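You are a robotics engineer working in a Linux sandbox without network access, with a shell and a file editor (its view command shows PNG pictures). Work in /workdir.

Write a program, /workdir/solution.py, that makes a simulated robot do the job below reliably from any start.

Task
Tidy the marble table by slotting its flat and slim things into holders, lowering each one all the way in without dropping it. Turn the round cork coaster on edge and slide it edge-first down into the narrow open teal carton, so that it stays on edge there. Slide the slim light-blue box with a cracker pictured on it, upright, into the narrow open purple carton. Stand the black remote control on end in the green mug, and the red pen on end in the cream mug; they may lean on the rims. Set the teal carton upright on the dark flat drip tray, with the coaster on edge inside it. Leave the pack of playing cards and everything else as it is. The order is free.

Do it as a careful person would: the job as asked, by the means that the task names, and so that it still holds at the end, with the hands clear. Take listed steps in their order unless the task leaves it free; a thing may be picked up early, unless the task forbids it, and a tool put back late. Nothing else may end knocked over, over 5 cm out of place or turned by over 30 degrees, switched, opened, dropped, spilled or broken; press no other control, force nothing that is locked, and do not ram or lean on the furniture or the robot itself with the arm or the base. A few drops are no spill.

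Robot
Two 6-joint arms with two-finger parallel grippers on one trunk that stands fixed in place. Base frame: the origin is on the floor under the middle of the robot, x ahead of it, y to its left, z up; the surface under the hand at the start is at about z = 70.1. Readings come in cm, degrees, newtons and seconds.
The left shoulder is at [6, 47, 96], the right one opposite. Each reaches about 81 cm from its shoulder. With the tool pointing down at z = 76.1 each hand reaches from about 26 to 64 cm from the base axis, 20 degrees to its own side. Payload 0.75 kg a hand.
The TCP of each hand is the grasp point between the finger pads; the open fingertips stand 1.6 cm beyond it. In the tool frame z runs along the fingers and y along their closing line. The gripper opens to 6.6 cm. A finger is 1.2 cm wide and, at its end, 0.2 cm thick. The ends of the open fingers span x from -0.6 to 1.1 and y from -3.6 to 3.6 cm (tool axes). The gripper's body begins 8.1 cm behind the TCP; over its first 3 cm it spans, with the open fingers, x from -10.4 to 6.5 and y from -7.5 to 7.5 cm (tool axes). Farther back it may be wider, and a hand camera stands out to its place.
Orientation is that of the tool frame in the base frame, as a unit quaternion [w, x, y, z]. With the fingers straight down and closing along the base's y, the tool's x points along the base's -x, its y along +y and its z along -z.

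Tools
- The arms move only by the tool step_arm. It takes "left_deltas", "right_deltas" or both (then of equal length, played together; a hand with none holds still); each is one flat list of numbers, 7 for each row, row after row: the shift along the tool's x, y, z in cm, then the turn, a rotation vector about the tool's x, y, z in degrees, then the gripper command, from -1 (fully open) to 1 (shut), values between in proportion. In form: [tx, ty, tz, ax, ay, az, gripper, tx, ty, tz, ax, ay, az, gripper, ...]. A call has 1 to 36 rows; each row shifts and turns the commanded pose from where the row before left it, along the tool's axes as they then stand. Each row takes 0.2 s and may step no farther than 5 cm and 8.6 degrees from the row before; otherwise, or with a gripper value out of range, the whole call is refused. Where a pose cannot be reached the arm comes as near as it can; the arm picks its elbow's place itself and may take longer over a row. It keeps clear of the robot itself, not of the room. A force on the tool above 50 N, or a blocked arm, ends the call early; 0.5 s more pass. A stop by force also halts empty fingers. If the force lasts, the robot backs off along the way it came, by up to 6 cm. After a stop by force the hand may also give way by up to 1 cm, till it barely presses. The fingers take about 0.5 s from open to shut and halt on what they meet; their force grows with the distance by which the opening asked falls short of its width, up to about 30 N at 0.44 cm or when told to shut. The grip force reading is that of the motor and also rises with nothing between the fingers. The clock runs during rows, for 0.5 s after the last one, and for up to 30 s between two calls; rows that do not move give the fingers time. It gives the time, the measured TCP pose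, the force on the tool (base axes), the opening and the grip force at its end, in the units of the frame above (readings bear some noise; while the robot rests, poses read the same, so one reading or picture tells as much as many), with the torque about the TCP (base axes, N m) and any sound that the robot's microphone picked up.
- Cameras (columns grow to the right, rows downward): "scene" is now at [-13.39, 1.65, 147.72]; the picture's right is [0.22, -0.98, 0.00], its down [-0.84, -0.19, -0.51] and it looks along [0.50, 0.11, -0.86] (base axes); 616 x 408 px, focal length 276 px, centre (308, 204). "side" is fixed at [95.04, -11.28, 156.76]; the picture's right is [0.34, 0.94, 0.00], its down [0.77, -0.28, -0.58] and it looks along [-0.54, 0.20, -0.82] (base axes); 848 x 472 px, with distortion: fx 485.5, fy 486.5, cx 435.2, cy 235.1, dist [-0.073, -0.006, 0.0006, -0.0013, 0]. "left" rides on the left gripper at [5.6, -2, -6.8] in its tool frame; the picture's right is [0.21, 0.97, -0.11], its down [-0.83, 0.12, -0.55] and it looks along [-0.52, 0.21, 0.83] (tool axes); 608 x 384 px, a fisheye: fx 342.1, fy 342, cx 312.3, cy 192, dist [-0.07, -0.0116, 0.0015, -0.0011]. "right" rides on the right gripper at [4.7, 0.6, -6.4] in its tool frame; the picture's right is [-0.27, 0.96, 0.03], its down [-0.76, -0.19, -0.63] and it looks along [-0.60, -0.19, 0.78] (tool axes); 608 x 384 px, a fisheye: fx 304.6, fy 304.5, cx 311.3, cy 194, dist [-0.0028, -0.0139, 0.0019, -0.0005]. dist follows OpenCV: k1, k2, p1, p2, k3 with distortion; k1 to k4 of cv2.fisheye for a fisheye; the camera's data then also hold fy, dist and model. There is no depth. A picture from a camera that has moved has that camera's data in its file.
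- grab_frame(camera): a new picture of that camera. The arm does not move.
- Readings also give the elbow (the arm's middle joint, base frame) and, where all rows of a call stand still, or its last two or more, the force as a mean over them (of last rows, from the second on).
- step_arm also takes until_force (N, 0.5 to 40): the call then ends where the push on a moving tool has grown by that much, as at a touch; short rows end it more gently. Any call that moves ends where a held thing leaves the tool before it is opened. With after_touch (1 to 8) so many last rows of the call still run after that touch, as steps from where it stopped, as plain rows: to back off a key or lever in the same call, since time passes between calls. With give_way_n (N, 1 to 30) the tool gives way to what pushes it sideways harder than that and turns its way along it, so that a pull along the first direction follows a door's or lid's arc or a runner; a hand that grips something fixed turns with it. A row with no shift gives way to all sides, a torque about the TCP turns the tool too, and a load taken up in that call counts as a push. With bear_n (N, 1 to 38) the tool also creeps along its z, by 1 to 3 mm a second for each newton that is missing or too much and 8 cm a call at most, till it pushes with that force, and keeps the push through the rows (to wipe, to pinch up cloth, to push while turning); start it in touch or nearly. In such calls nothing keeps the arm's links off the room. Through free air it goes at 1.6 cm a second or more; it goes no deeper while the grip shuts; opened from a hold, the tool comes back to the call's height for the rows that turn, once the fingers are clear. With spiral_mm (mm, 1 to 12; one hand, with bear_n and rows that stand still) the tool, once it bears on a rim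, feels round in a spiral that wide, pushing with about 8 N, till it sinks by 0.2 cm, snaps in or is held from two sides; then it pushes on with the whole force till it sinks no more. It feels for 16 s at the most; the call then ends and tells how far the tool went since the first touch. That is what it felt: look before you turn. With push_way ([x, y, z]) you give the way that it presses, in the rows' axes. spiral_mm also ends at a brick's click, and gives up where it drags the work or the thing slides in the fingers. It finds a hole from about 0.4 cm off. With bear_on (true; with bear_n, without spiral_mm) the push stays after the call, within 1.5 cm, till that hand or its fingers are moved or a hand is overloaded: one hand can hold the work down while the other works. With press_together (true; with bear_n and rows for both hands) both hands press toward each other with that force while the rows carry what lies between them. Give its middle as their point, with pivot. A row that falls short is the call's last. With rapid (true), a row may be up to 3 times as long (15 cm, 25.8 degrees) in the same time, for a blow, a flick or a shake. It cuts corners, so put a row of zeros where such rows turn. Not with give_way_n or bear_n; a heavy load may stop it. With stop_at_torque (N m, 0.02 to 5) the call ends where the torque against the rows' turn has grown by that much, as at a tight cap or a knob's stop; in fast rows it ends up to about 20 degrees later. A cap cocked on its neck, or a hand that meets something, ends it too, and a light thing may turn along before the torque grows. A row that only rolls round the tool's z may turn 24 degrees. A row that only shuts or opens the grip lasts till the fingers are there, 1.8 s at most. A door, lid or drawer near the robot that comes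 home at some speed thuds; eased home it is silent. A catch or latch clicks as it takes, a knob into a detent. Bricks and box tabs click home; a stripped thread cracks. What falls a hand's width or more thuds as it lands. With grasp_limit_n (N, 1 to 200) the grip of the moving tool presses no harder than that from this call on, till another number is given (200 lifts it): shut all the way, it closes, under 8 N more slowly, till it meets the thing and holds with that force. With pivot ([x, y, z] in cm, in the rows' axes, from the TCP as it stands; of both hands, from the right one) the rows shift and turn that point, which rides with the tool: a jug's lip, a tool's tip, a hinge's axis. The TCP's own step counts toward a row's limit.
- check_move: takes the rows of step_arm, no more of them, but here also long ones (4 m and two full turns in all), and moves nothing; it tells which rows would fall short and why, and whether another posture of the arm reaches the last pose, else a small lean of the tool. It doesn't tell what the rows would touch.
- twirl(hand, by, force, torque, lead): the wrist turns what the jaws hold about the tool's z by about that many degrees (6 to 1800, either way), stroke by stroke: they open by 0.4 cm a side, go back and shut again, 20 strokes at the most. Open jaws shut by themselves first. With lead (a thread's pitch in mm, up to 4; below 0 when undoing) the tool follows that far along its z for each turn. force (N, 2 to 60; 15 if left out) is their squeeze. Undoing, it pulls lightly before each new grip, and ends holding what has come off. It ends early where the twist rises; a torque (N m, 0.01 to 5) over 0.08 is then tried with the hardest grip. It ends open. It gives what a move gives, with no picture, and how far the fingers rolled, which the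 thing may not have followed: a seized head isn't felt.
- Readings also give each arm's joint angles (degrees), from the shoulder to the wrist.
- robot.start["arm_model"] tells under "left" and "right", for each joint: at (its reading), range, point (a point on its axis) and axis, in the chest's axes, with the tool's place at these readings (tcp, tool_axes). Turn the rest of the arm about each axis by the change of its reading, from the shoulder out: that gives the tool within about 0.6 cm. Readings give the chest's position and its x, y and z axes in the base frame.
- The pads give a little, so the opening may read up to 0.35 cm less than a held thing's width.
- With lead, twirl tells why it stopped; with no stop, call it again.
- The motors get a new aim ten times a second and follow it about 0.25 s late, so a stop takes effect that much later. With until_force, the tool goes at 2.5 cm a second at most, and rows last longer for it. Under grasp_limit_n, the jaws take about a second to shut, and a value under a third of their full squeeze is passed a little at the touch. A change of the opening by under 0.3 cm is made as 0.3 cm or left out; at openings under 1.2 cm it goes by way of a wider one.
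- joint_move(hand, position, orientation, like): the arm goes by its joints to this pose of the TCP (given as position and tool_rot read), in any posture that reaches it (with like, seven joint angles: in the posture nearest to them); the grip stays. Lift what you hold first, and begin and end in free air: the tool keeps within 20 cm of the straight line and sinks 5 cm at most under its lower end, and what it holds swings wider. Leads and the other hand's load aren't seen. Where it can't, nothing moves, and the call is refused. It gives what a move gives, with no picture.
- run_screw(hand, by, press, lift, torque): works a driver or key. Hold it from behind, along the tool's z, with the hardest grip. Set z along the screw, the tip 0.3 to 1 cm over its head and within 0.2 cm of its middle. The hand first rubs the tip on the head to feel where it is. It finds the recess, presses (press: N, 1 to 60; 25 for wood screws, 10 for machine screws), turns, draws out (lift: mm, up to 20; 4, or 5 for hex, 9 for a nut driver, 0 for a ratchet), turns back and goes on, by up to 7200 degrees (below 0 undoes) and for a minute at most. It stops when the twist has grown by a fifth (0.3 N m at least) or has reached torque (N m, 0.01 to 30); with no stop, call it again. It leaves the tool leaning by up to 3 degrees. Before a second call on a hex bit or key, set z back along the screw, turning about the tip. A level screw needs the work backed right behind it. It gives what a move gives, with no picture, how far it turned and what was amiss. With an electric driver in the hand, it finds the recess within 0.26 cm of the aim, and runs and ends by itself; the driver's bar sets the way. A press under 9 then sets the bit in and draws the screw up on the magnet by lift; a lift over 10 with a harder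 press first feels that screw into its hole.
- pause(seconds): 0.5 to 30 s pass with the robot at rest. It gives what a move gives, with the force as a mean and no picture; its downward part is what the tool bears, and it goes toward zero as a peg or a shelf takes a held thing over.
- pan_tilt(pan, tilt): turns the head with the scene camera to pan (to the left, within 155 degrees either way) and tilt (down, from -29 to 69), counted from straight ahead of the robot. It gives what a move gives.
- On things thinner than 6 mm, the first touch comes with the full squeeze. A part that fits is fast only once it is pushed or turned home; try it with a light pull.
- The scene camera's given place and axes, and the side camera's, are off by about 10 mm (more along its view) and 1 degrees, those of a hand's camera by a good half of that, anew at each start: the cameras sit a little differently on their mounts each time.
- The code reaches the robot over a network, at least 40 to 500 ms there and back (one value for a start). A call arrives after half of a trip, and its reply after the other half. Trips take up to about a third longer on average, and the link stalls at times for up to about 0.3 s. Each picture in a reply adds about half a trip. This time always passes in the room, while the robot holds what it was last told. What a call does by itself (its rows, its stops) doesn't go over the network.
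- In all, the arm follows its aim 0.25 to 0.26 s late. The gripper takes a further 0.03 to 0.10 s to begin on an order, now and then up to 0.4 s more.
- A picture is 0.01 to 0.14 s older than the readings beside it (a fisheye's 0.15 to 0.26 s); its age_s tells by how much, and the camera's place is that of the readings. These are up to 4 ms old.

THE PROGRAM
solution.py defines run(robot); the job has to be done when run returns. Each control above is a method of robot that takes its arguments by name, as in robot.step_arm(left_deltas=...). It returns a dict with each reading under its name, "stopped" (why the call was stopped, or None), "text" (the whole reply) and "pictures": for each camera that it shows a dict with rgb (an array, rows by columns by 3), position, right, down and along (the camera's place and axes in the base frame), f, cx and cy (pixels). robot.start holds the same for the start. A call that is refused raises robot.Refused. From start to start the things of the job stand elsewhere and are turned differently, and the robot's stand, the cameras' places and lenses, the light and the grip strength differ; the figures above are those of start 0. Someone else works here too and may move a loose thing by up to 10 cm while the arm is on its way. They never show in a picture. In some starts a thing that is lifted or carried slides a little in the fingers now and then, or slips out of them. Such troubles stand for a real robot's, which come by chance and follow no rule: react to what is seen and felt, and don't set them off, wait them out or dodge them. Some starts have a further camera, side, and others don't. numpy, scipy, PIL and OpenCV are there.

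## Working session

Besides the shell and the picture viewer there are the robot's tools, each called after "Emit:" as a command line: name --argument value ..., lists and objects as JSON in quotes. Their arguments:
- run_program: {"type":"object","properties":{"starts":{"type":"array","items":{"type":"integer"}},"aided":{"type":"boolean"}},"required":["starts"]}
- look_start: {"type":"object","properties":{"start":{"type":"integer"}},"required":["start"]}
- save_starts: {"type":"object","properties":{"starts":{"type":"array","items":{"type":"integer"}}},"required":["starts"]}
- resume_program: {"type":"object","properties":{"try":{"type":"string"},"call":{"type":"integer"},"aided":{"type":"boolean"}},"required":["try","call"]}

Start 0 reads:
time_s: 0.0
left_position: [41.15, 35.11, 93.64]
left_tool_rot: [-0.005, 0.0, 1.0, 0.003]
left_force: [0.1, 0.2, -0.6]
left_moment: [0.0, 0.05, -0.01]
left_width: 6.59
left_grip_force: 0.1
left_joint angles: [18.7, 7.1, 0.0, 105.3, 0.0, 68.3, 18.6]
left_elbow: [15.09, 43.9, 125.02]
right_position: [34.97, -5.17, 96.39]
right_tool_rot: [-0.004, -0.001, 1.0, -0.007]
right_force: [1.7, 1.1, 1.5]
right_moment: [-0.09, 0.03, 0.01]
right_width: 6.59
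right_grip_force: 0.0
right_joint angles: [55.3, 32.8, 0.0, 60.3, 0.0, 87.9, 55.2]
right_elbow: [18.11, -29.51, 118.0]
chest position: [0.01, -0.01, 96.0]
chest axes: [[1.0, 0.0001, 0.0], [-0.0001, 1.0, 0.0], [0.0, 0.0, 1.0]]
head pan, tilt: [12.7, 59.5]
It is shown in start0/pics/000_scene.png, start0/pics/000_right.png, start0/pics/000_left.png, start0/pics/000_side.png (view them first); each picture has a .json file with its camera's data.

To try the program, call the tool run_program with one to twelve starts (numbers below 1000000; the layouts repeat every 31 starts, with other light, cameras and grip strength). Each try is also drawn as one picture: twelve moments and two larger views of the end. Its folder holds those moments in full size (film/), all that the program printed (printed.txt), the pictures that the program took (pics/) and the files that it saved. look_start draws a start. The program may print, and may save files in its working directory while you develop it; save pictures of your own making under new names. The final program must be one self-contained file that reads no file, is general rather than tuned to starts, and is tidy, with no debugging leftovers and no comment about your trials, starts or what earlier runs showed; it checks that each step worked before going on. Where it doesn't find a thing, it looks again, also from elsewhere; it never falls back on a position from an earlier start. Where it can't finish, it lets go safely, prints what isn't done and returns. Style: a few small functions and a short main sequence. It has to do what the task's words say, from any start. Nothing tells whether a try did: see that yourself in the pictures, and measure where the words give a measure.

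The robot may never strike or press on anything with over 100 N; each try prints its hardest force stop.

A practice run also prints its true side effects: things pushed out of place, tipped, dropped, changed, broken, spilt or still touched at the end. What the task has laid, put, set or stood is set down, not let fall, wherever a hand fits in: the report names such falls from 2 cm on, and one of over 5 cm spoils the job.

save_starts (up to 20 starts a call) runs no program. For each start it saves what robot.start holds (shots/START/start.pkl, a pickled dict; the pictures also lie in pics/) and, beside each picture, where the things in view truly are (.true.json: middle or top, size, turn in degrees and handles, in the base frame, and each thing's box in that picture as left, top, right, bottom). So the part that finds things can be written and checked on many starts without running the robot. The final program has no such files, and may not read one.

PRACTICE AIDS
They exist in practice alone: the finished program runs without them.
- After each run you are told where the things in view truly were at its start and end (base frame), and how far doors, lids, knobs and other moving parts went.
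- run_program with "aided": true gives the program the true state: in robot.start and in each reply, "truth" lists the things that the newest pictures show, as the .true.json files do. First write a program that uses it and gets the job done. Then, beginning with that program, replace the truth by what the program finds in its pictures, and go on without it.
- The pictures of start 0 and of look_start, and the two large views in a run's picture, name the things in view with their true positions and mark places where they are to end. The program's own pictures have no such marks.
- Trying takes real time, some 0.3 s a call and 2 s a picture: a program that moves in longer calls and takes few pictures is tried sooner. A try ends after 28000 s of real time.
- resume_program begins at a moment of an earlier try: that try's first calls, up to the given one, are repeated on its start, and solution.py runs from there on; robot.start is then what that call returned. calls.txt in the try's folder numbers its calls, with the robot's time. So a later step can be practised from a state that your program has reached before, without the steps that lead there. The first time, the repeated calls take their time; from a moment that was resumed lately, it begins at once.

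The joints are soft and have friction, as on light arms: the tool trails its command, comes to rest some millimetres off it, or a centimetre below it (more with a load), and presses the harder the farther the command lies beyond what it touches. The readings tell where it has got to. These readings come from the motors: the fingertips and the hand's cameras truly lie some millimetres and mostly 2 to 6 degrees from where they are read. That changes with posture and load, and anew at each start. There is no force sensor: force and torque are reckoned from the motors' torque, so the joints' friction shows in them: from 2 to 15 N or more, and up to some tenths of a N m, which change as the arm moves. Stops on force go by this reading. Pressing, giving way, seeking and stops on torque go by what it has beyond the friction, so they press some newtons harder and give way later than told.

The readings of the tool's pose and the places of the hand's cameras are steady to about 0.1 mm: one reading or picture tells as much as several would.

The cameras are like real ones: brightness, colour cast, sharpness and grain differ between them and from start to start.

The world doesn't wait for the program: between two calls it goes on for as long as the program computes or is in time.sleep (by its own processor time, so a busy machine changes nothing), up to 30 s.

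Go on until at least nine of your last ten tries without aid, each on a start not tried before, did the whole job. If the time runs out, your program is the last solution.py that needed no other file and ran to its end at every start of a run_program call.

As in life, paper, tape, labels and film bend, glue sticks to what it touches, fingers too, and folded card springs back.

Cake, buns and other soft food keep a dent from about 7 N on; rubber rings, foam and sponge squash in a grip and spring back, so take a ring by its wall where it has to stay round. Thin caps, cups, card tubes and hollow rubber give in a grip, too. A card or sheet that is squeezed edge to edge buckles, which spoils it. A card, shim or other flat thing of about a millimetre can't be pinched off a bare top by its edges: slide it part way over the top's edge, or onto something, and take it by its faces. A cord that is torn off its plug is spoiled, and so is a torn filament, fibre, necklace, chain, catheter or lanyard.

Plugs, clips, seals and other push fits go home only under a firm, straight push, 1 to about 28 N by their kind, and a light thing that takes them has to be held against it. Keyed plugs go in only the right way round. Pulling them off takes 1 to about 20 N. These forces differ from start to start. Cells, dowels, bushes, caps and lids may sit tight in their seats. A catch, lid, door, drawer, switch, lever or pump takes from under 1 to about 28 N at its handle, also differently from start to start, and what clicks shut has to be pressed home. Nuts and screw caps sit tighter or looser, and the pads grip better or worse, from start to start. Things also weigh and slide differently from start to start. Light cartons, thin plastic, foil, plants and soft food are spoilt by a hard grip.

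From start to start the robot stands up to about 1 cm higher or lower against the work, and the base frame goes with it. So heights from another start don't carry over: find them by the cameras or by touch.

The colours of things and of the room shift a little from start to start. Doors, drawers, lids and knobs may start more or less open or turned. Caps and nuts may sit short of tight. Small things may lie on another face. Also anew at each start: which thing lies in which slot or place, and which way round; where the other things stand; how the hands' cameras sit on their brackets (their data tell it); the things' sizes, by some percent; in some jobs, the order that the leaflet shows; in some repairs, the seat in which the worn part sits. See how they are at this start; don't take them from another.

```bash
cd /workdir; ls -laR . | head -50; cat start0/pics/*.json; nproc; free -g; python3 -c "import cv2, scipy, numpy, sys; print(cv2.__version__, scipy.__version__, numpy.__version__, sys.version)"; pip list 2>/dev/null
```

```text
.:
total 16
drwxr-xr-x  4 agent agent 4096 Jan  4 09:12 .
drwxr-xr-x 22 root  root  4096 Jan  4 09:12 ..
drwxr-xr-x  2 agent agent 4096 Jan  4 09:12 pics
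drwxr-xr-x  3 agent agent 4096 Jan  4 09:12 start0

./pics:
total 8
drwxr-xr-x 2 agent agent 4096 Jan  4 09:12 .
drwxr-xr-x 4 agent agent 4096 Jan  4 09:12 ..

./start0:
total 12
drwxr-xr-x 3 agent agent 4096 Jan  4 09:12 .
drwxr-xr-x 4 agent agent 4096 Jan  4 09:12 ..
drwxr-xr-x 2 agent agent 4096 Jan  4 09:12 pics

./start0/pics:
total 1560
drwxr-xr-x 2 agent agent   4096 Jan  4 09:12 .
drwxr-xr-x 3 agent agent   4096 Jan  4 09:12 ..
-rw-r--r-- 1 agent agent    271 Jan  1  1970 000_left.json
-rw-r--r-- 1 agent agent 309595 Jan  1  1970 000_left.png
-rw-r--r-- 1 agent agent    275 Jan  1  1970 000_right.json
-rw-r--r-- 1 agent agent 337263 Jan  1  1970 000_right.png
-rw-r--r-- 1 agent agent    196 Jan  1  1970 000_scene.json
-rw-r--r-- 1 agent agent 396063 Jan  1  1970 000_scene.png
-rw-r--r-- 1 agent agent    274 Jan  1  1970 000_side.json
-rw-r--r-- 1 agent agent 521123 Jan  1  1970 000_side.png
{"position": [35.66, 33.11, 100.45], "right": [-0.212, 0.9696, 0.1217], "down": [0.8351, 0.1151, 0.5379], "along": [0.5076, 0.2157, -0.8342], "f": 342.1, "cx": 312.3, "cy": 192.0, "fy": 342.0, "dist": [-0.07, -0.0116, 0.0015, -0.0011], "model": "fisheye", "age_s": 0.205}{"position": [30.35, -4.44, 102.91], "right": [0.2663, 0.9627, -0.048], "down": [0.7624, -0.1799, 0.6217], "along": [0.5899, -0.2021, -0.7818], "f": 304.6, "cx": 311.3, "cy": 194.0, "fy": 304.5, "dist": [-0.0028, -0.0139, 0.0019, -0.0005], "model": "fisheye", "age_s": 0.236}{"position": [-13.39, 1.65, 147.72], "right": [0.2202, -0.9755, 0.0], "down": [-0.8405, -0.1897, -0.5076], "along": [0.4951, 0.1117, -0.8616], "f": 275.5, "cx": 308.0, "cy": 204.0, "age_s": 0.017}{"position": [95.04, -11.28, 156.76], "right": [0.3443, 0.9389, 0.0], "down": [0.7671, -0.2813, -0.5765], "along": [-0.5413, 0.1985, -0.8171], "f":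 485.5, "cx": 435.2, "cy": 235.1, "fy": 486.5, "dist": [-0.073, -0.006, 0.0006, -0.0013, 0], "model": "radial", "age_s": 0.024}2
               total        used        free      shared  buff/cache   available
Mem:               3           0           3           0           0           3
Swap:              0           0           0
4.12.0 1.16.1 2.3.5 3.13.15 (main, Aug  5 2026, 12:25:43) [GCC 15.3.0]
```

View /workdir/start0/pics/000_scene.png

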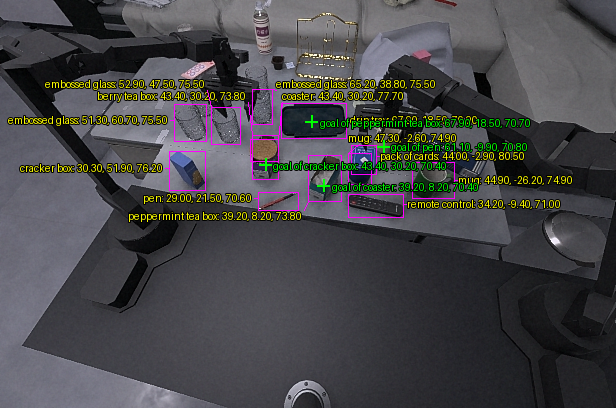

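View /workdir/start0/pics/000_side.png

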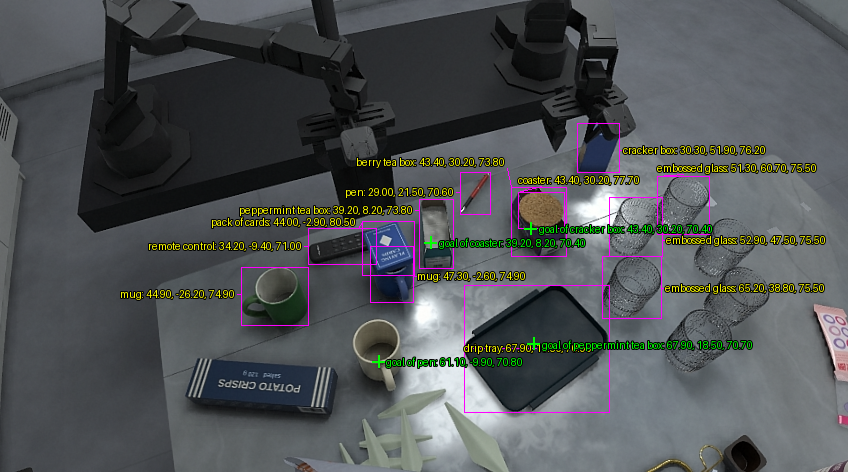

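View /workdir/start0/pics/000_right.png

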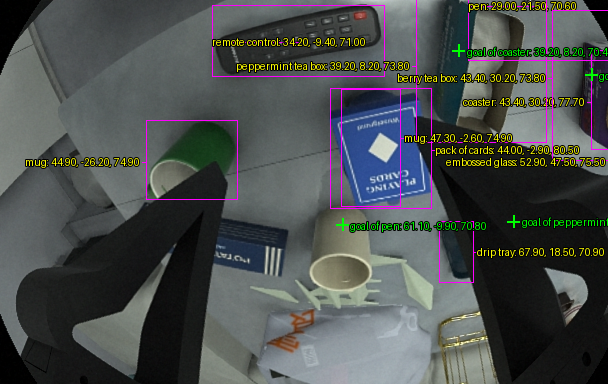

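View /workdir/start0/pics/000_left.png

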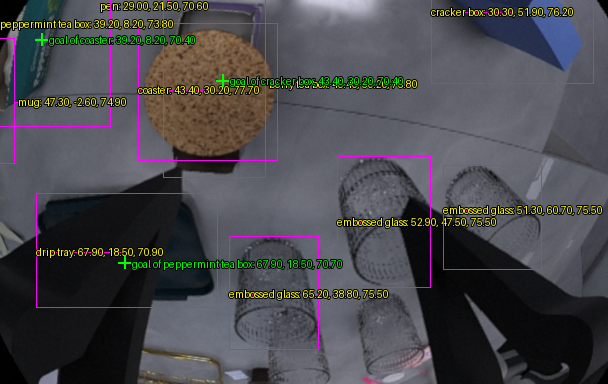

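Emit:
save_starts --starts '[0,1,2,3,4,5,6,7,8,9,10,11,12,13,14,15,16,17,18,19]'

```text
shots/0: start.pkl, pics/000_scene.true.json, pics/000_right.true.json, pics/000_left.true.json, pics/000_side.true.json
shots/1: start.pkl, pics/000_scene.true.json, pics/000_right.true.json, pics/000_left.true.json, pics/000_side.true.json
shots/2: start.pkl, pics/000_scene.true.json, pics/000_right.true.json, pics/000_left.true.json, pics/000_side.true.json
shots/3: start.pkl, pics/000_scene.true.json, pics/000_right.true.json, pics/000_left.true.json, pics/000_side.true.json
shots/4: start.pkl, pics/000_scene.true.json, pics/000_right.true.json, pics/000_left.true.json, pics/000_side.true.json
shots/5: start.pkl, pics/000_scene.true.json, pics/000_right.true.json, pics/000_left.true.json, pics/000_side.true.json
shots/6: start.pkl, pics/000_scene.true.json, pics/000_right.true.json, pics/000_left.true.json, pics/000_side.true.json
shots/7: start.pkl, pics/000_scene.true.json, pics/000_right.true.json, pics/000_left.true.json, pics/000_side.true.json
shots/8: start.pkl, pics/000_scene.true.json, pics/000_right.true.json, pics/000_left.true.json, pics/000_side.true.json
shots/9: start.pkl, pics/000_scene.true.json, pics/000_right.true.json, pics/000_left.true.json, pics/000_side.true.json
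shots/10: start.pkl, pics/000_scene.true.json, pics/000_right.true.json, pics/000_left.true.json, pics/000_side.true.json
shots/11: start.pkl, pics/000_scene.true.json, pics/000_right.true.json, pics/000_left.true.json, pics/000_side.true.json
shots/12: start.pkl, pics/000_scene.true.json, pics/000_right.true.json, pics/000_left.true.json, pics/000_side.true.json
shots/13: start.pkl, pics/000_scene.true.json, pics/000_right.true.json, pics/000_left.true.json, pics/000_side.true.json
shots/14: start.pkl, pics/000_scene.true.json, pics/000_right.true.json, pics/000_left.true.json, pics/000_side.true.json
shots/15: start.pkl, pics/000_scene.true.json, pics/000_right.true.json, pics/000_left.true.json, pics/000_side.true.json
shots/16: start.pkl, pics/000_scene.true.json, pics/000_right.true.json, pics/000_left.true.json, pics/000_side.true.json
shots/17: start.pkl, pics/000_scene.true.json, pics/000_right.true.json, pics/000_left.true.json, pics/000_side.true.json
shots/18: start.pkl, pics/000_scene.true.json, pics/000_right.true.json, pics/000_left.true.json, pics/000_side.true.json
shots/19: start.pkl, pics/000_scene.true.json, pics/000_right.true.json, pics/000_left.true.json, pics/000_side.true.json
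```

Emit:
save_starts --starts '[20,21,22,23,24,25,26,27,28,29,30,31,32,33,34,35,36,37,38,39]'

```text
shots/20: start.pkl, pics/000_scene.true.json, pics/000_right.true.json, pics/000_left.true.json, pics/000_side.true.json
shots/21: start.pkl, pics/000_scene.true.json, pics/000_right.true.json, pics/000_left.true.json, pics/000_side.true.json
shots/22: start.pkl, pics/000_scene.true.json, pics/000_right.true.json, pics/000_left.true.json, pics/000_side.true.json
shots/23: start.pkl, pics/000_scene.true.json, pics/000_right.true.json, pics/000_left.true.json, pics/000_side.true.json
shots/24: start.pkl, pics/000_scene.true.json, pics/000_right.true.json, pics/000_left.true.json, pics/000_side.true.json
shots/25: start.pkl, pics/000_scene.true.json, pics/000_right.true.json, pics/000_left.true.json, pics/000_side.true.json
shots/26: start.pkl, pics/000_scene.true.json, pics/000_right.true.json, pics/000_left.true.json, pics/000_side.true.json
shots/27: start.pkl, pics/000_scene.true.json, pics/000_right.true.json, pics/000_left.true.json, pics/000_side.true.json
shots/28: start.pkl, pics/000_scene.true.json, pics/000_right.true.json, pics/000_left.true.json, pics/000_side.true.json
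shots/29: start.pkl, pics/000_scene.true.json, pics/000_right.true.json, pics/000_left.true.json, pics/000_side.true.json
shots/30: start.pkl, pics/000_scene.true.json, pics/000_right.true.json, pics/000_left.true.json, pics/000_side.true.json
shots/31: start.pkl, pics/000_scene.true.json, pics/000_right.true.json, pics/000_left.true.json, pics/000_side.true.json
shots/32: start.pkl, pics/000_scene.true.json, pics/000_right.true.json, pics/000_left.true.json, pics/000_side.true.json
shots/33: start.pkl, pics/000_scene.true.json, pics/000_right.true.json, pics/000_left.true.json, pics/000_side.true.json
shots/34: start.pkl, pics/000_scene.true.json, pics/000_right.true.json, pics/000_left.true.json, pics/000_side.true.json
shots/35: start.pkl, pics/000_scene.true.json, pics/000_right.true.json, pics/000_left.true.json, pics/000_side.true.json
shots/36: start.pkl, pics/000_scene.true.json, pics/000_right.true.json, pics/000_left.true.json, pics/000_side.true.json
shots/37: start.pkl, pics/000_scene.true.json, pics/000_right.true.json, pics/000_left.true.json, pics/000_side.true.json
shots/38: start.pkl, pics/000_scene.true.json, pics/000_right.true.json, pics/000_left.true.json, pics/000_side.true.json
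shots/39: start.pkl, pics/000_scene.true.json, pics/000_right.true.json, pics/000_left.true.json, pics/000_side.true.json
```

```bash
cd /workdir; ls shots/0 shots/0/pics; cat shots/0/pics/000_scene.true.json; python3 -c "
import pickle
d=pickle.load(open('shots/0/start.pkl','rb'))
for k,v in d.items():
    if k!='pictures': print(k,v)
for k,v in d['pictures'].items(): print(k,{a:(b if a!='rgb' else b.shape) for a,b in v.items()})
"
```

```text
shots/0:
pics
start.pkl

shots/0/pics:
000_left.json
000_left.png
000_left.true.json
000_right.json
000_right.png
000_right.true.json
000_scene.json
000_scene.png
000_scene.true.json
000_side.json
000_side.png
000_side.true.json
{"time_s": 0.0, "things": [{"name": "remote control", "centre": [34.2, -9.4, 71.0], "size": [4.6, 17.5, 1.7], "yaw": -1.0, "tilt": 0, "foot_top_z": [70.1, 71.8], "box": [348, 194, 403, 217]}, {"name": "pen", "centre": [29.0, 21.5, 70.6], "size": [14.2, 1.2, 1.0], "yaw": -50.0, "tilt": 0, "foot_top_z": [70.1, 71.1], "box": [258, 192, 298, 210]}, {"name": "mug", "top": [61.1, -9.9, 70.8], "size": [5.1, 5.1], "yaw": 2.0}, {"name": "coaster", "centre": [43.4, 30.2, 77.7], "size": [9.3, 9.3, 0.6], "yaw": -86.0, "tilt": 0, "foot_top_z": [77.4, 78.0], "box": [250, 139, 278, 161]}, {"name": "tea carton", "top": [39.2, 8.2, 70.4], "size": [12.1, 5.2], "yaw": 166.0}, {"name": "cracker box", "centre": [30.3, 51.9, 76.2], "size": [3.7, 6.5, 12.1], "yaw": 158.0, "tilt": 0, "foot_top_z": [70.1, 82.3], "box": [169, 151, 205, 190]}, {"name": "tea carton", "top": [43.4, 30.2, 70.4], "size": [12.1, 5.2], "yaw": 4.0}, {"name": "peppermint tea box", "centre": [39.2, 8.2, 73.8], "size": [13.0, 6.2, 7.3], "yaw": 166.0, "tilt": 0, "foot_top_z": [70.1, 77.4], "box": [308, 155, 341, 201]}, {"name": "drip tray", "centre": [67.9,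 18.5, 70.9], "size": [24.9, 17.9, 1.5], "yaw": -75.0, "tilt": 0, "foot_top_z": [70.1, 71.7], "box": [281, 103, 346, 138]}, {"name": "pack of cards", "centre": [44.0, -2.9, 80.5], "size": [7.1, 9.2, 1.8], "yaw": -86.0, "tilt": 0, "foot_top_z": [79.6, 81.4], "box": [351, 145, 376, 174]}, {"name": "berry tea box", "centre": [43.4, 30.2, 73.8], "size": [13.0, 6.2, 7.3], "yaw": 4.0, "tilt": 0, "foot_top_z": [70.1, 77.4], "box": [252, 135, 278, 179]}, {"name": "mug", "centre": [47.3, -2.6, 74.9], "size": [11.6, 7.8, 9.5], "yaw": 4.0, "tilt": 0, "foot_top_z": [70.1, 79.6], "handles": [[52.7, -2.3, 75.7]], "box": [348, 153, 371, 184]}, {"name": "embossed glass", "centre": [52.9, 47.5, 75.5], "size": [8.6, 8.6, 10.7], "yaw": -51.0, "tilt": 0, "foot_top_z": [70.1, 80.8], "box": [211, 107, 240, 144]}, {"name": "mug", "centre": [44.9, -26.2, 74.9], "size": [11.6, 7.8, 9.5], "yaw": -83.0, "tilt": 0, "foot_top_z": [70.1, 79.6], "handles": [[45.6, -31.5, 75.7]], "box": [412, 162, 454, 198]}, {"name": "embossed glass", "centre": [65.2, 38.8, 75.5], "size": [8.6, 8.6, 10.7], "yaw": 25.0, "tilt": 0, "foot_top_z": [70.1, 80.8], "box": [252, 89, 272, 124]}, {"name": "embossed glass", "centre": [51.3, 60.7, 75.5], "size": [8.6, 8.6, 10.7], "yaw": -121.0, "tilt": 0, "foot_top_z": [70.1, 80.8], "box": [174, 104, 206, 141]}]}stopped None
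text time_s: 0.0
left_position: [41.15, 35.11, 93.64]
left_tool_rot: [-0.005, 0.0, 1.0, 0.003]
left_force: [0.1, 0.2, -0.6]
left_moment: [0.0, 0.05, -0.01]
left_width: 6.59
left_grip_force: 0.1
left_joint angles: [18.7, 7.1, 0.0, 105.3, 0.0, 68.3, 18.6]
left_elbow: [15.09, 43.9, 125.02]
right_position: [34.97, -5.17, 96.39]
right_tool_rot: [-0.004, -0.001, 1.0, -0.007]
right_force: [1.7, 1.1, 1.5]
right_moment: [-0.09, 0.03, 0.01]
right_width: 6.59
right_grip_force: 0.0
right_joint angles: [55.3, 32.8, 0.0, 60.3, 0.0, 87.9, 55.2]
right_elbow: [18.11, -29.51, 118.0]
chest position: [0.01, -0.01, 96.0]
chest axes: [[1.0, 0.0001, 0.0], [-0.0001, 1.0, 0.0], [0.0, 0.0, 1.0]]
head pan, tilt: [12.7, 59.5]
time_s 0.0
left_position [41.15, 35.11, 93.64]
left_tool_rot [-0.005, 0.0, 1.0, 0.003]
left_force [0.1, 0.2, -0.6]
left_moment [0.0, 0.05, -0.01]
left_width 6.59
left_grip_force 0.1
left_joint angles [18.7, 7.1, 0.0, 105.3, 0.0, 68.3, 18.6]
left_elbow [15.09, 43.9, 125.02]
right_position [34.97, -5.17, 96.39]
right_tool_rot [-0.004, -0.001, 1.0, -0.007]
right_force [1.7, 1.1, 1.5]
right_moment [-0.09, 0.03, 0.01]
right_width 6.59
right_grip_force 0.0
right_joint angles [55.3, 32.8, 0.0, 60.3, 0.0, 87.9, 55.2]
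right_elbow [18.11, -29.51, 118.0]
chest position [0.01, -0.01, 96.0]
chest axes [[1.0, 0.0001, 0.0], [-0.0001, 1.0, 0.0], [0.0, 0.0, 1.0]]
head pan, tilt [12.7, 59.5]
arm_model {'left': {'at': [18.71, 7.1, 0.0, 105.28, -0.03, 68.35, 18.63], 'range': [[-175.0, 175.0], [-104.0, 70.0], [0.0, 0.0], [2.0, 178.0], [-175.0, 175.0], [-105.0, 126.0], [-175.0, 175.0]], 'point': [[6.0, 47.0, -4.8], [6.0, 47.0, 0.0], [6.0, 47.0, 0.0], [15.11, 43.91, 29.03], [32.63, 37.98, 21.42], [41.39, 35.02, 17.61], [41.26, 35.06, 7.14]], 'axis': [[0.0, 0.0, -1.0], [0.3207, 0.9472, 0.0], [0.0, 0.0, 0.0], [0.3207, 0.9472, 0.0], [-0.8758, 0.2966, 0.3808], [0.3209, 0.9471, 0.0004], [0.0119, -0.0045, 0.9999]], 'slides': [False, False, False, False, False, False, False], 'tcp': [41.16, 35.11, -2.36], 'tool_axes': [[-0.9999, 0.0007, 0.0111], [0.0007, 1.0, 0.0045], [-0.0111, 0.0045, -0.9999]]}, 'right': {'at': [55.31, 32.8, 0.0, 60.31, 0.03, 87.87, 55.18], 'range': [[-175.0, 175.0], [-104.0, 70.0], [0.0, 0.0], [2.0, 178.0], [-175.0, 175.0], [-105.0, 126.0], [-175.0, 175.0]], 'point': [[6.0, -47.0, -4.8], [6.0, -47.0, 0.0], [6.0, -47.0, 0.0], [18.1, -29.52, 21.99], [29.47, -13.1, 20.91], [35.15, -4.89, 20.37], [35.04, -5.04, 9.89]], 'axis': [[0.0, 0.0, 1.0], [-0.8222, 0.5692, 0.0], [0.0, 0.0, 0.0], [-0.8222, 0.5692, 0.0], [0.5683, 0.821, -0.0542], [-0.8222, 0.5692, 0.0005], [-0.0101, -0.0138, -0.9999]], 'slides': [False, False, False, False, False, False, False], 'tcp': [34.95, -5.17, 0.39], 'tool_axes': [[-1.0, -0.0013, 0.0093], [-0.0014, 0.9999, -0.0138], [-0.0093, -0.0138, -0.9999]]}}
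scene {'position': array([-13.39,   1.65, 147.72]), 'right': array([ 0.2202, -0.9755,  0.    ]), 'down': array([-0.8405, -0.1897, -0.5076]), 'along': array([ 0.4951,  0.1117, -0.8616]), 'f': 275.5, 'cx': 308.0, 'cy': 204.0, 'age_s': 0.017, 'rgb': (408, 616, 3)}
right {'position': array([ 30.35,  -4.44, 102.91]), 'right': array([ 0.2663,  0.9627, -0.048 ]), 'down': array([ 0.7624, -0.1799,  0.6217]), 'along': array([ 0.5899, -0.2021, -0.7818]), 'f': 304.6, 'cx': 311.3, 'cy': 194.0, 'fy': 304.5, 'dist': array([-0.0028, -0.0139,  0.0019, -0.0005]), 'model': 'fisheye', 'age_s': 0.236, 'rgb': (384, 608, 3)}
left {'position': array([ 35.66,  33.11, 100.45]), 'right': array([-0.212 ,  0.9696,  0.1217]), 'down': array([0.8351, 0.1151, 0.5379]), 'along': array([ 0.5076,  0.2157, -0.8342]), 'f': 342.1, 'cx': 312.3, 'cy': 192.0, 'fy': 342.0, 'dist': array([-0.07  , -0.0116,  0.0015, -0.0011]), 'model': 'fisheye', 'age_s': 0.205, 'rgb': (384, 608, 3)}
side {'position': array([ 95.04, -11.28, 156.76]), 'right': array([0.3443, 0.9389, 0.    ]), 'down': array([ 0.7671, -0.2813, -0.5765]), 'along': array([-0.5413,  0.1985, -0.8171]), 'f': 485.5, 'cx': 435.2, 'cy': 235.1, 'fy': 486.5, 'dist': array([-0.073 , -0.006 ,  0.0006, -0.0013,  0.    ]), 'model': 'radial', 'age_s': 0.024, 'rgb': (472, 848, 3)}
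```

```bash
cd /workdir; mkdir -p dev out; cat > dev/summ.py <<'E'
import pickle,json,glob
for s in range(40):
    d=pickle.load(open(f'shots/{s}/start.pkl','rb'))
    T={}
    for f in glob.glob(f'shots/{s}/pics/*.true.json'):
        for t in json.load(open(f))['things']:
            T[(t['name'],tuple(t.get('centre',t.get('top'))))]=t
    print('==',s,d['left_position'],d['right_position'],d['head pan, tilt'],list(d['pictures']),[ (round(p['f']),p['rgb'].shape[:2]) for p in d['pictures'].values()])
    for k in sorted(T):
        t=T[k]
        if k[0] in('embossed glass','tea carton') : continue
        print('   ',k[0],t.get('centre',t.get('top')),t['size'],t['yaw'],t.get('tilt'))
E
python3 dev/summ.py > out/summ.txt; head -170 out/summ.txt
```

```text
== 0 [41.15, 35.11, 93.64] [34.97, -5.17, 96.39] [12.7, 59.5] ['scene', 'right', 'left', 'side'] [(276, (408, 616)), (305, (384, 608)), (342, (384, 608)), (486, (472, 848))]
    berry tea box [43.4, 30.2, 73.8] [13.0, 6.2, 7.3] 4.0 0
    coaster [43.4, 30.2, 77.7] [9.3, 9.3, 0.6] -86.0 0
    cracker box [30.3, 51.9, 76.2] [3.7, 6.5, 12.1] 158.0 0
    drip tray [67.9, 18.5, 70.9] [24.9, 17.9, 1.5] -75.0 0
    mug [44.9, -26.2, 74.9] [11.6, 7.8, 9.5] -83.0 0
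    mug [47.3, -2.6, 74.9] [11.6, 7.8, 9.5] 4.0 0
    mug [61.1, -9.9, 70.8] [5.1, 5.1] 2.0 None
    pack of cards [44.0, -2.9, 80.5] [7.1, 9.2, 1.8] -86.0 0
    pen [29.0, 21.5, 70.6] [14.2, 1.2, 1.0] -50.0 0
    peppermint tea box [39.2, 8.2, 73.8] [13.0, 6.2, 7.3] 166.0 0
    remote control [34.2, -9.4, 71.0] [4.6, 17.5, 1.7] -1.0 0
== 1 [36.05, 30.84, 97.88] [28.91, -0.79, 95.14] [14.4, 63.0] ['scene', 'right', 'left', 'side'] [(249, (408, 616)), (316, (384, 608)), (312, (384, 608)), (639, (472, 848))]
    berry tea box [38.7, 31.7, 74.1] [14.0, 6.6, 7.8] 7.0 0
    coaster [38.7, 31.7, 78.3] [10.0, 10.0, 0.6] -83.0 0
    cracker box [33.8, 55.0, 76.7] [4.0, 7.0, 13.0] -134.0 0
    drip tray [63.6, 21.8, 70.9] [23.1, 16.8, 1.5] -179.0 0
    mug [38.1, -30.0, 70.9] [5.1, 5.1] 38.0 None
    mug [39.5, -28.9, 75.0] [11.6, 7.8, 9.5] 38.0 0
    mug [44.2, -0.9, 75.0] [11.6, 7.8, 9.5] 7.0 0
    mug [57.9, -6.5, 75.0] [11.6, 7.8, 9.5] 118.0 0
    mug [58.7, -8.1, 70.9] [5.1, 5.1] 118.0 None
    pack of cards [41.0, -1.3, 80.7] [6.5, 8.7, 1.9] -83.0 0
    pen [25.6, 11.8, 70.7] [14.2, 1.2, 1.0] 126.0 0
    peppermint tea box [39.0, 16.5, 74.1] [14.0, 6.6, 7.8] -138.0 0
    remote control [31.5, -4.7, 71.1] [4.6, 17.5, 1.7] -150.0 0
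== 2 [35.13, 29.5, 101.35] [28.73, -3.01, 91.25] [19.0, 59.9] ['scene', 'right', 'left', 'side'] [(312, (408, 616)), (311, (384, 608)), (308, (384, 608)), (614, (472, 848))]
    berry tea box [35.9, 28.1, 73.7] [13.5, 6.3, 7.5] 4.0 0
    coaster [35.9, 28.1, 77.8] [9.6, 9.6, 0.6] -86.0 0
    cracker box [34.5, 51.8, 76.2] [3.8, 6.7, 12.5] -137.0 0
    drip tray [68.6, 23.1, 70.8] [24.9, 17.9, 1.5] 27.0 0
    mug [38.6, -31.8, 70.7] [5.1, 5.1] -79.0 None
    mug [40.2, -4.7, 74.7] [11.6, 7.8, 9.5] 4.0 0
    mug [54.3, -9.6, 74.7] [11.6, 7.8, 9.5] 172.0 0
    mug [56.1, -9.9, 70.7] [5.1, 5.1] 172.0 None
    pack of cards [36.9, -4.9, 80.4] [6.2, 9.8, 1.8] -86.0 0
    pen [24.1, 10.4, 70.5] [14.2, 1.2, 1.0] -156.0 0
    peppermint tea box [40.0, 6.0, 73.7] [13.5, 6.3, 7.5] 16.0 0
    remote control [26.4, -8.4, 70.9] [4.6, 17.5, 1.7] -14.0 0
== 3 [35.29, 22.47, 99.65] [28.15, -6.94, 94.79] [14.8, 55.5] ['scene', 'right', 'left', 'side'] [(230, (408, 616)), (312, (384, 608)), (300, (384, 608)), (478, (472, 848))]
    berry tea box [44.1, 22.9, 73.6] [13.2, 6.2, 7.4] -3.0 0
    coaster [44.1, 22.9, 77.6] [9.4, 9.4, 0.6] -93.0 0
    cracker box [32.4, 32.3, 76.1] [3.8, 6.6, 12.3] -88.0 0
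    drip tray [64.0, 10.2, 70.7] [24.9, 17.9, 1.5] 84.0 0
    mug [37.1, -36.2, 74.7] [11.6, 7.8, 9.5] -173.0 0
    mug [38.9, -36.0, 70.7] [5.1, 5.1] -173.0 None
    mug [44.3, -10.2, 74.7] [11.6, 7.8, 9.5] -3.0 0
    mug [51.3, -19.9, 74.7] [11.6, 7.8, 9.5] -13.0 0
    pack of cards [41.0, -10.0, 80.5] [6.2, 9.8, 2.0] -93.0 0
    pen [35.9, 8.3, 70.5] [14.2, 1.2, 1.0] -106.0 0
    peppermint tea box [48.4, 4.5, 73.6] [13.2, 6.2, 7.4] 79.0 0
    remote control [26.8, -12.9, 70.8] [4.6, 17.5, 1.7] 178.0 0
== 4 [38.64, 42.95, 96.88] [28.62, 3.88, 90.38] [31.5, 51.3] ['scene', 'right', 'left', 'side'] [(306, (408, 616)), (304, (384, 608)), (337, (384, 608)), (621, (472, 848))]
    berry tea box [38.6, 51.7, 75.2] [13.7, 6.5, 7.6] 1.0 0
    coaster [38.6, 51.7, 79.3] [9.8, 9.8, 0.6] -89.0 0
    cracker box [42.9, 62.2, 77.7] [3.9, 6.8, 12.7] -74.0 0
    crisp box [56.7, -11.4, 73.6] [26.4, 7.3, 4.4] -83.0 0
    drip tray [66.9, 40.1, 72.1] [24.9, 17.9, 1.5] -87.0 0
    mug [41.2, 18.7, 76.1] [11.6, 7.8, 9.5] 1.0 0
    mug [43.4, -7.7, 72.1] [5.1, 5.1] -79.0 None
    mug [43.7, -9.5, 76.1] [11.6, 7.8, 9.5] -79.0 0
    mug [55.7, 10.3, 72.1] [5.1, 5.1] 87.0 None
    mug [55.7, 12.1, 76.1] [11.6, 7.8, 9.5] 87.0 0
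    pack of cards [37.9, 18.7, 81.8] [6.3, 9.1, 1.9] -89.0 0
    pen [26.5, 42.7, 71.9] [14.2, 1.2, 1.0] -112.0 0
    peppermint tea box [38.3, 36.2, 75.2] [13.7, 6.5, 7.6] -102.0 0
    remote control [27.8, 15.4, 72.2] [4.6, 17.5, 1.7] 26.0 0
== 5 [33.42, 46.99, 101.74] [28.6, 3.77, 90.29] [36.3, 61.5] ['scene', 'right', 'left', 'side'] [(244, (408, 616)), (318, (384, 608)), (297, (384, 608)), (508, (472, 848))]
    berry tea box [40.1, 50.4, 75.1] [13.6, 6.4, 7.6] 6.0 0
    coaster [40.1, 50.4, 79.2] [9.7, 9.7, 0.6] -84.0 0
    cracker box [40.0, 73.6, 77.7] [3.9, 6.8, 12.7] 82.0 0
    crisp box [58.9, -7.5, 73.5] [26.3, 7.3, 4.4] -113.0 0
    drip tray [64.5, 41.8, 72.1] [24.9, 17.9, 1.5] 81.0 0
    mug [45.1, -6.6, 72.0] [5.1, 5.1] -82.0 None
    mug [45.1, 17.8, 76.1] [11.6, 7.8, 9.5] 6.0 0
    mug [45.4, -8.4, 76.1] [11.6, 7.8, 9.5] -82.0 0
    mug [58.8, 15.2, 76.1] [11.6, 7.8, 9.5] 109.0 0
    mug [59.4, 13.5, 72.0] [5.1, 5.1] 109.0 None
    pack of cards [41.8, 17.4, 81.7] [6.4, 9.1, 1.8] -84.0 0
    pen [27.0, 41.7, 71.8] [14.2, 1.2, 1.0] -96.0 0
    peppermint tea box [42.6, 35.3, 75.1] [13.6, 6.4, 7.6] -52.0 0
    remote control [30.4, 8.6, 72.2] [4.6, 17.5, 1.7] 31.0 0
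== 6 [34.05, 41.55, 102.22] [28.85, 2.12, 95.94] [8.8, 53.2] ['scene', 'right', 'left', 'side'] [(265, (408, 616)), (315, (384, 608)), (336, (384, 608)), (478, (472, 848))]
    berry tea box [40.8, 43.8, 75.0] [13.0, 6.1, 7.3] -7.0 0
    coaster [40.8, 43.8, 78.9] [9.3, 9.3, 0.6] -97.0 0
    cracker box [49.2, 68.1, 77.4] [3.7, 6.5, 12.1] 171.0 0
    crisp box [48.3, -19.1, 73.5] [25.2, 7.0, 4.2] -72.0 0
    drip tray [70.6, 28.0, 72.1] [24.9, 17.9, 1.5] 170.0 0Traceback (most recent call last):
  File "/workdir/dev/summ.py", line 12, in <module>
    print('   ',k[0],t.get('centre',t.get('top')),t['size'],t['yaw'],t.get('tilt'))
                                                  ~^^^^^^^^
KeyError: 'size'
```

```bash
cd /workdir; python3 -c "
import cv2,numpy as np
for j in range(4):
    ims=[cv2.imread(f'shots/{s}/pics/000_side.png') for s in range(j*8,j*8+8)]
    ims=[cv2.resize(i,(848,472)) for i in ims]
    for k,i in enumerate(ims): cv2.putText(i,str(j*8+k),(10,30),0,1,(0,255,255),2)
    cv2.imwrite(f'out/side{j}.png',np.vstack([np.hstack(ims[i:i+2]) for i in range(0,8,2)]))
"
```

```text
(no output)
```

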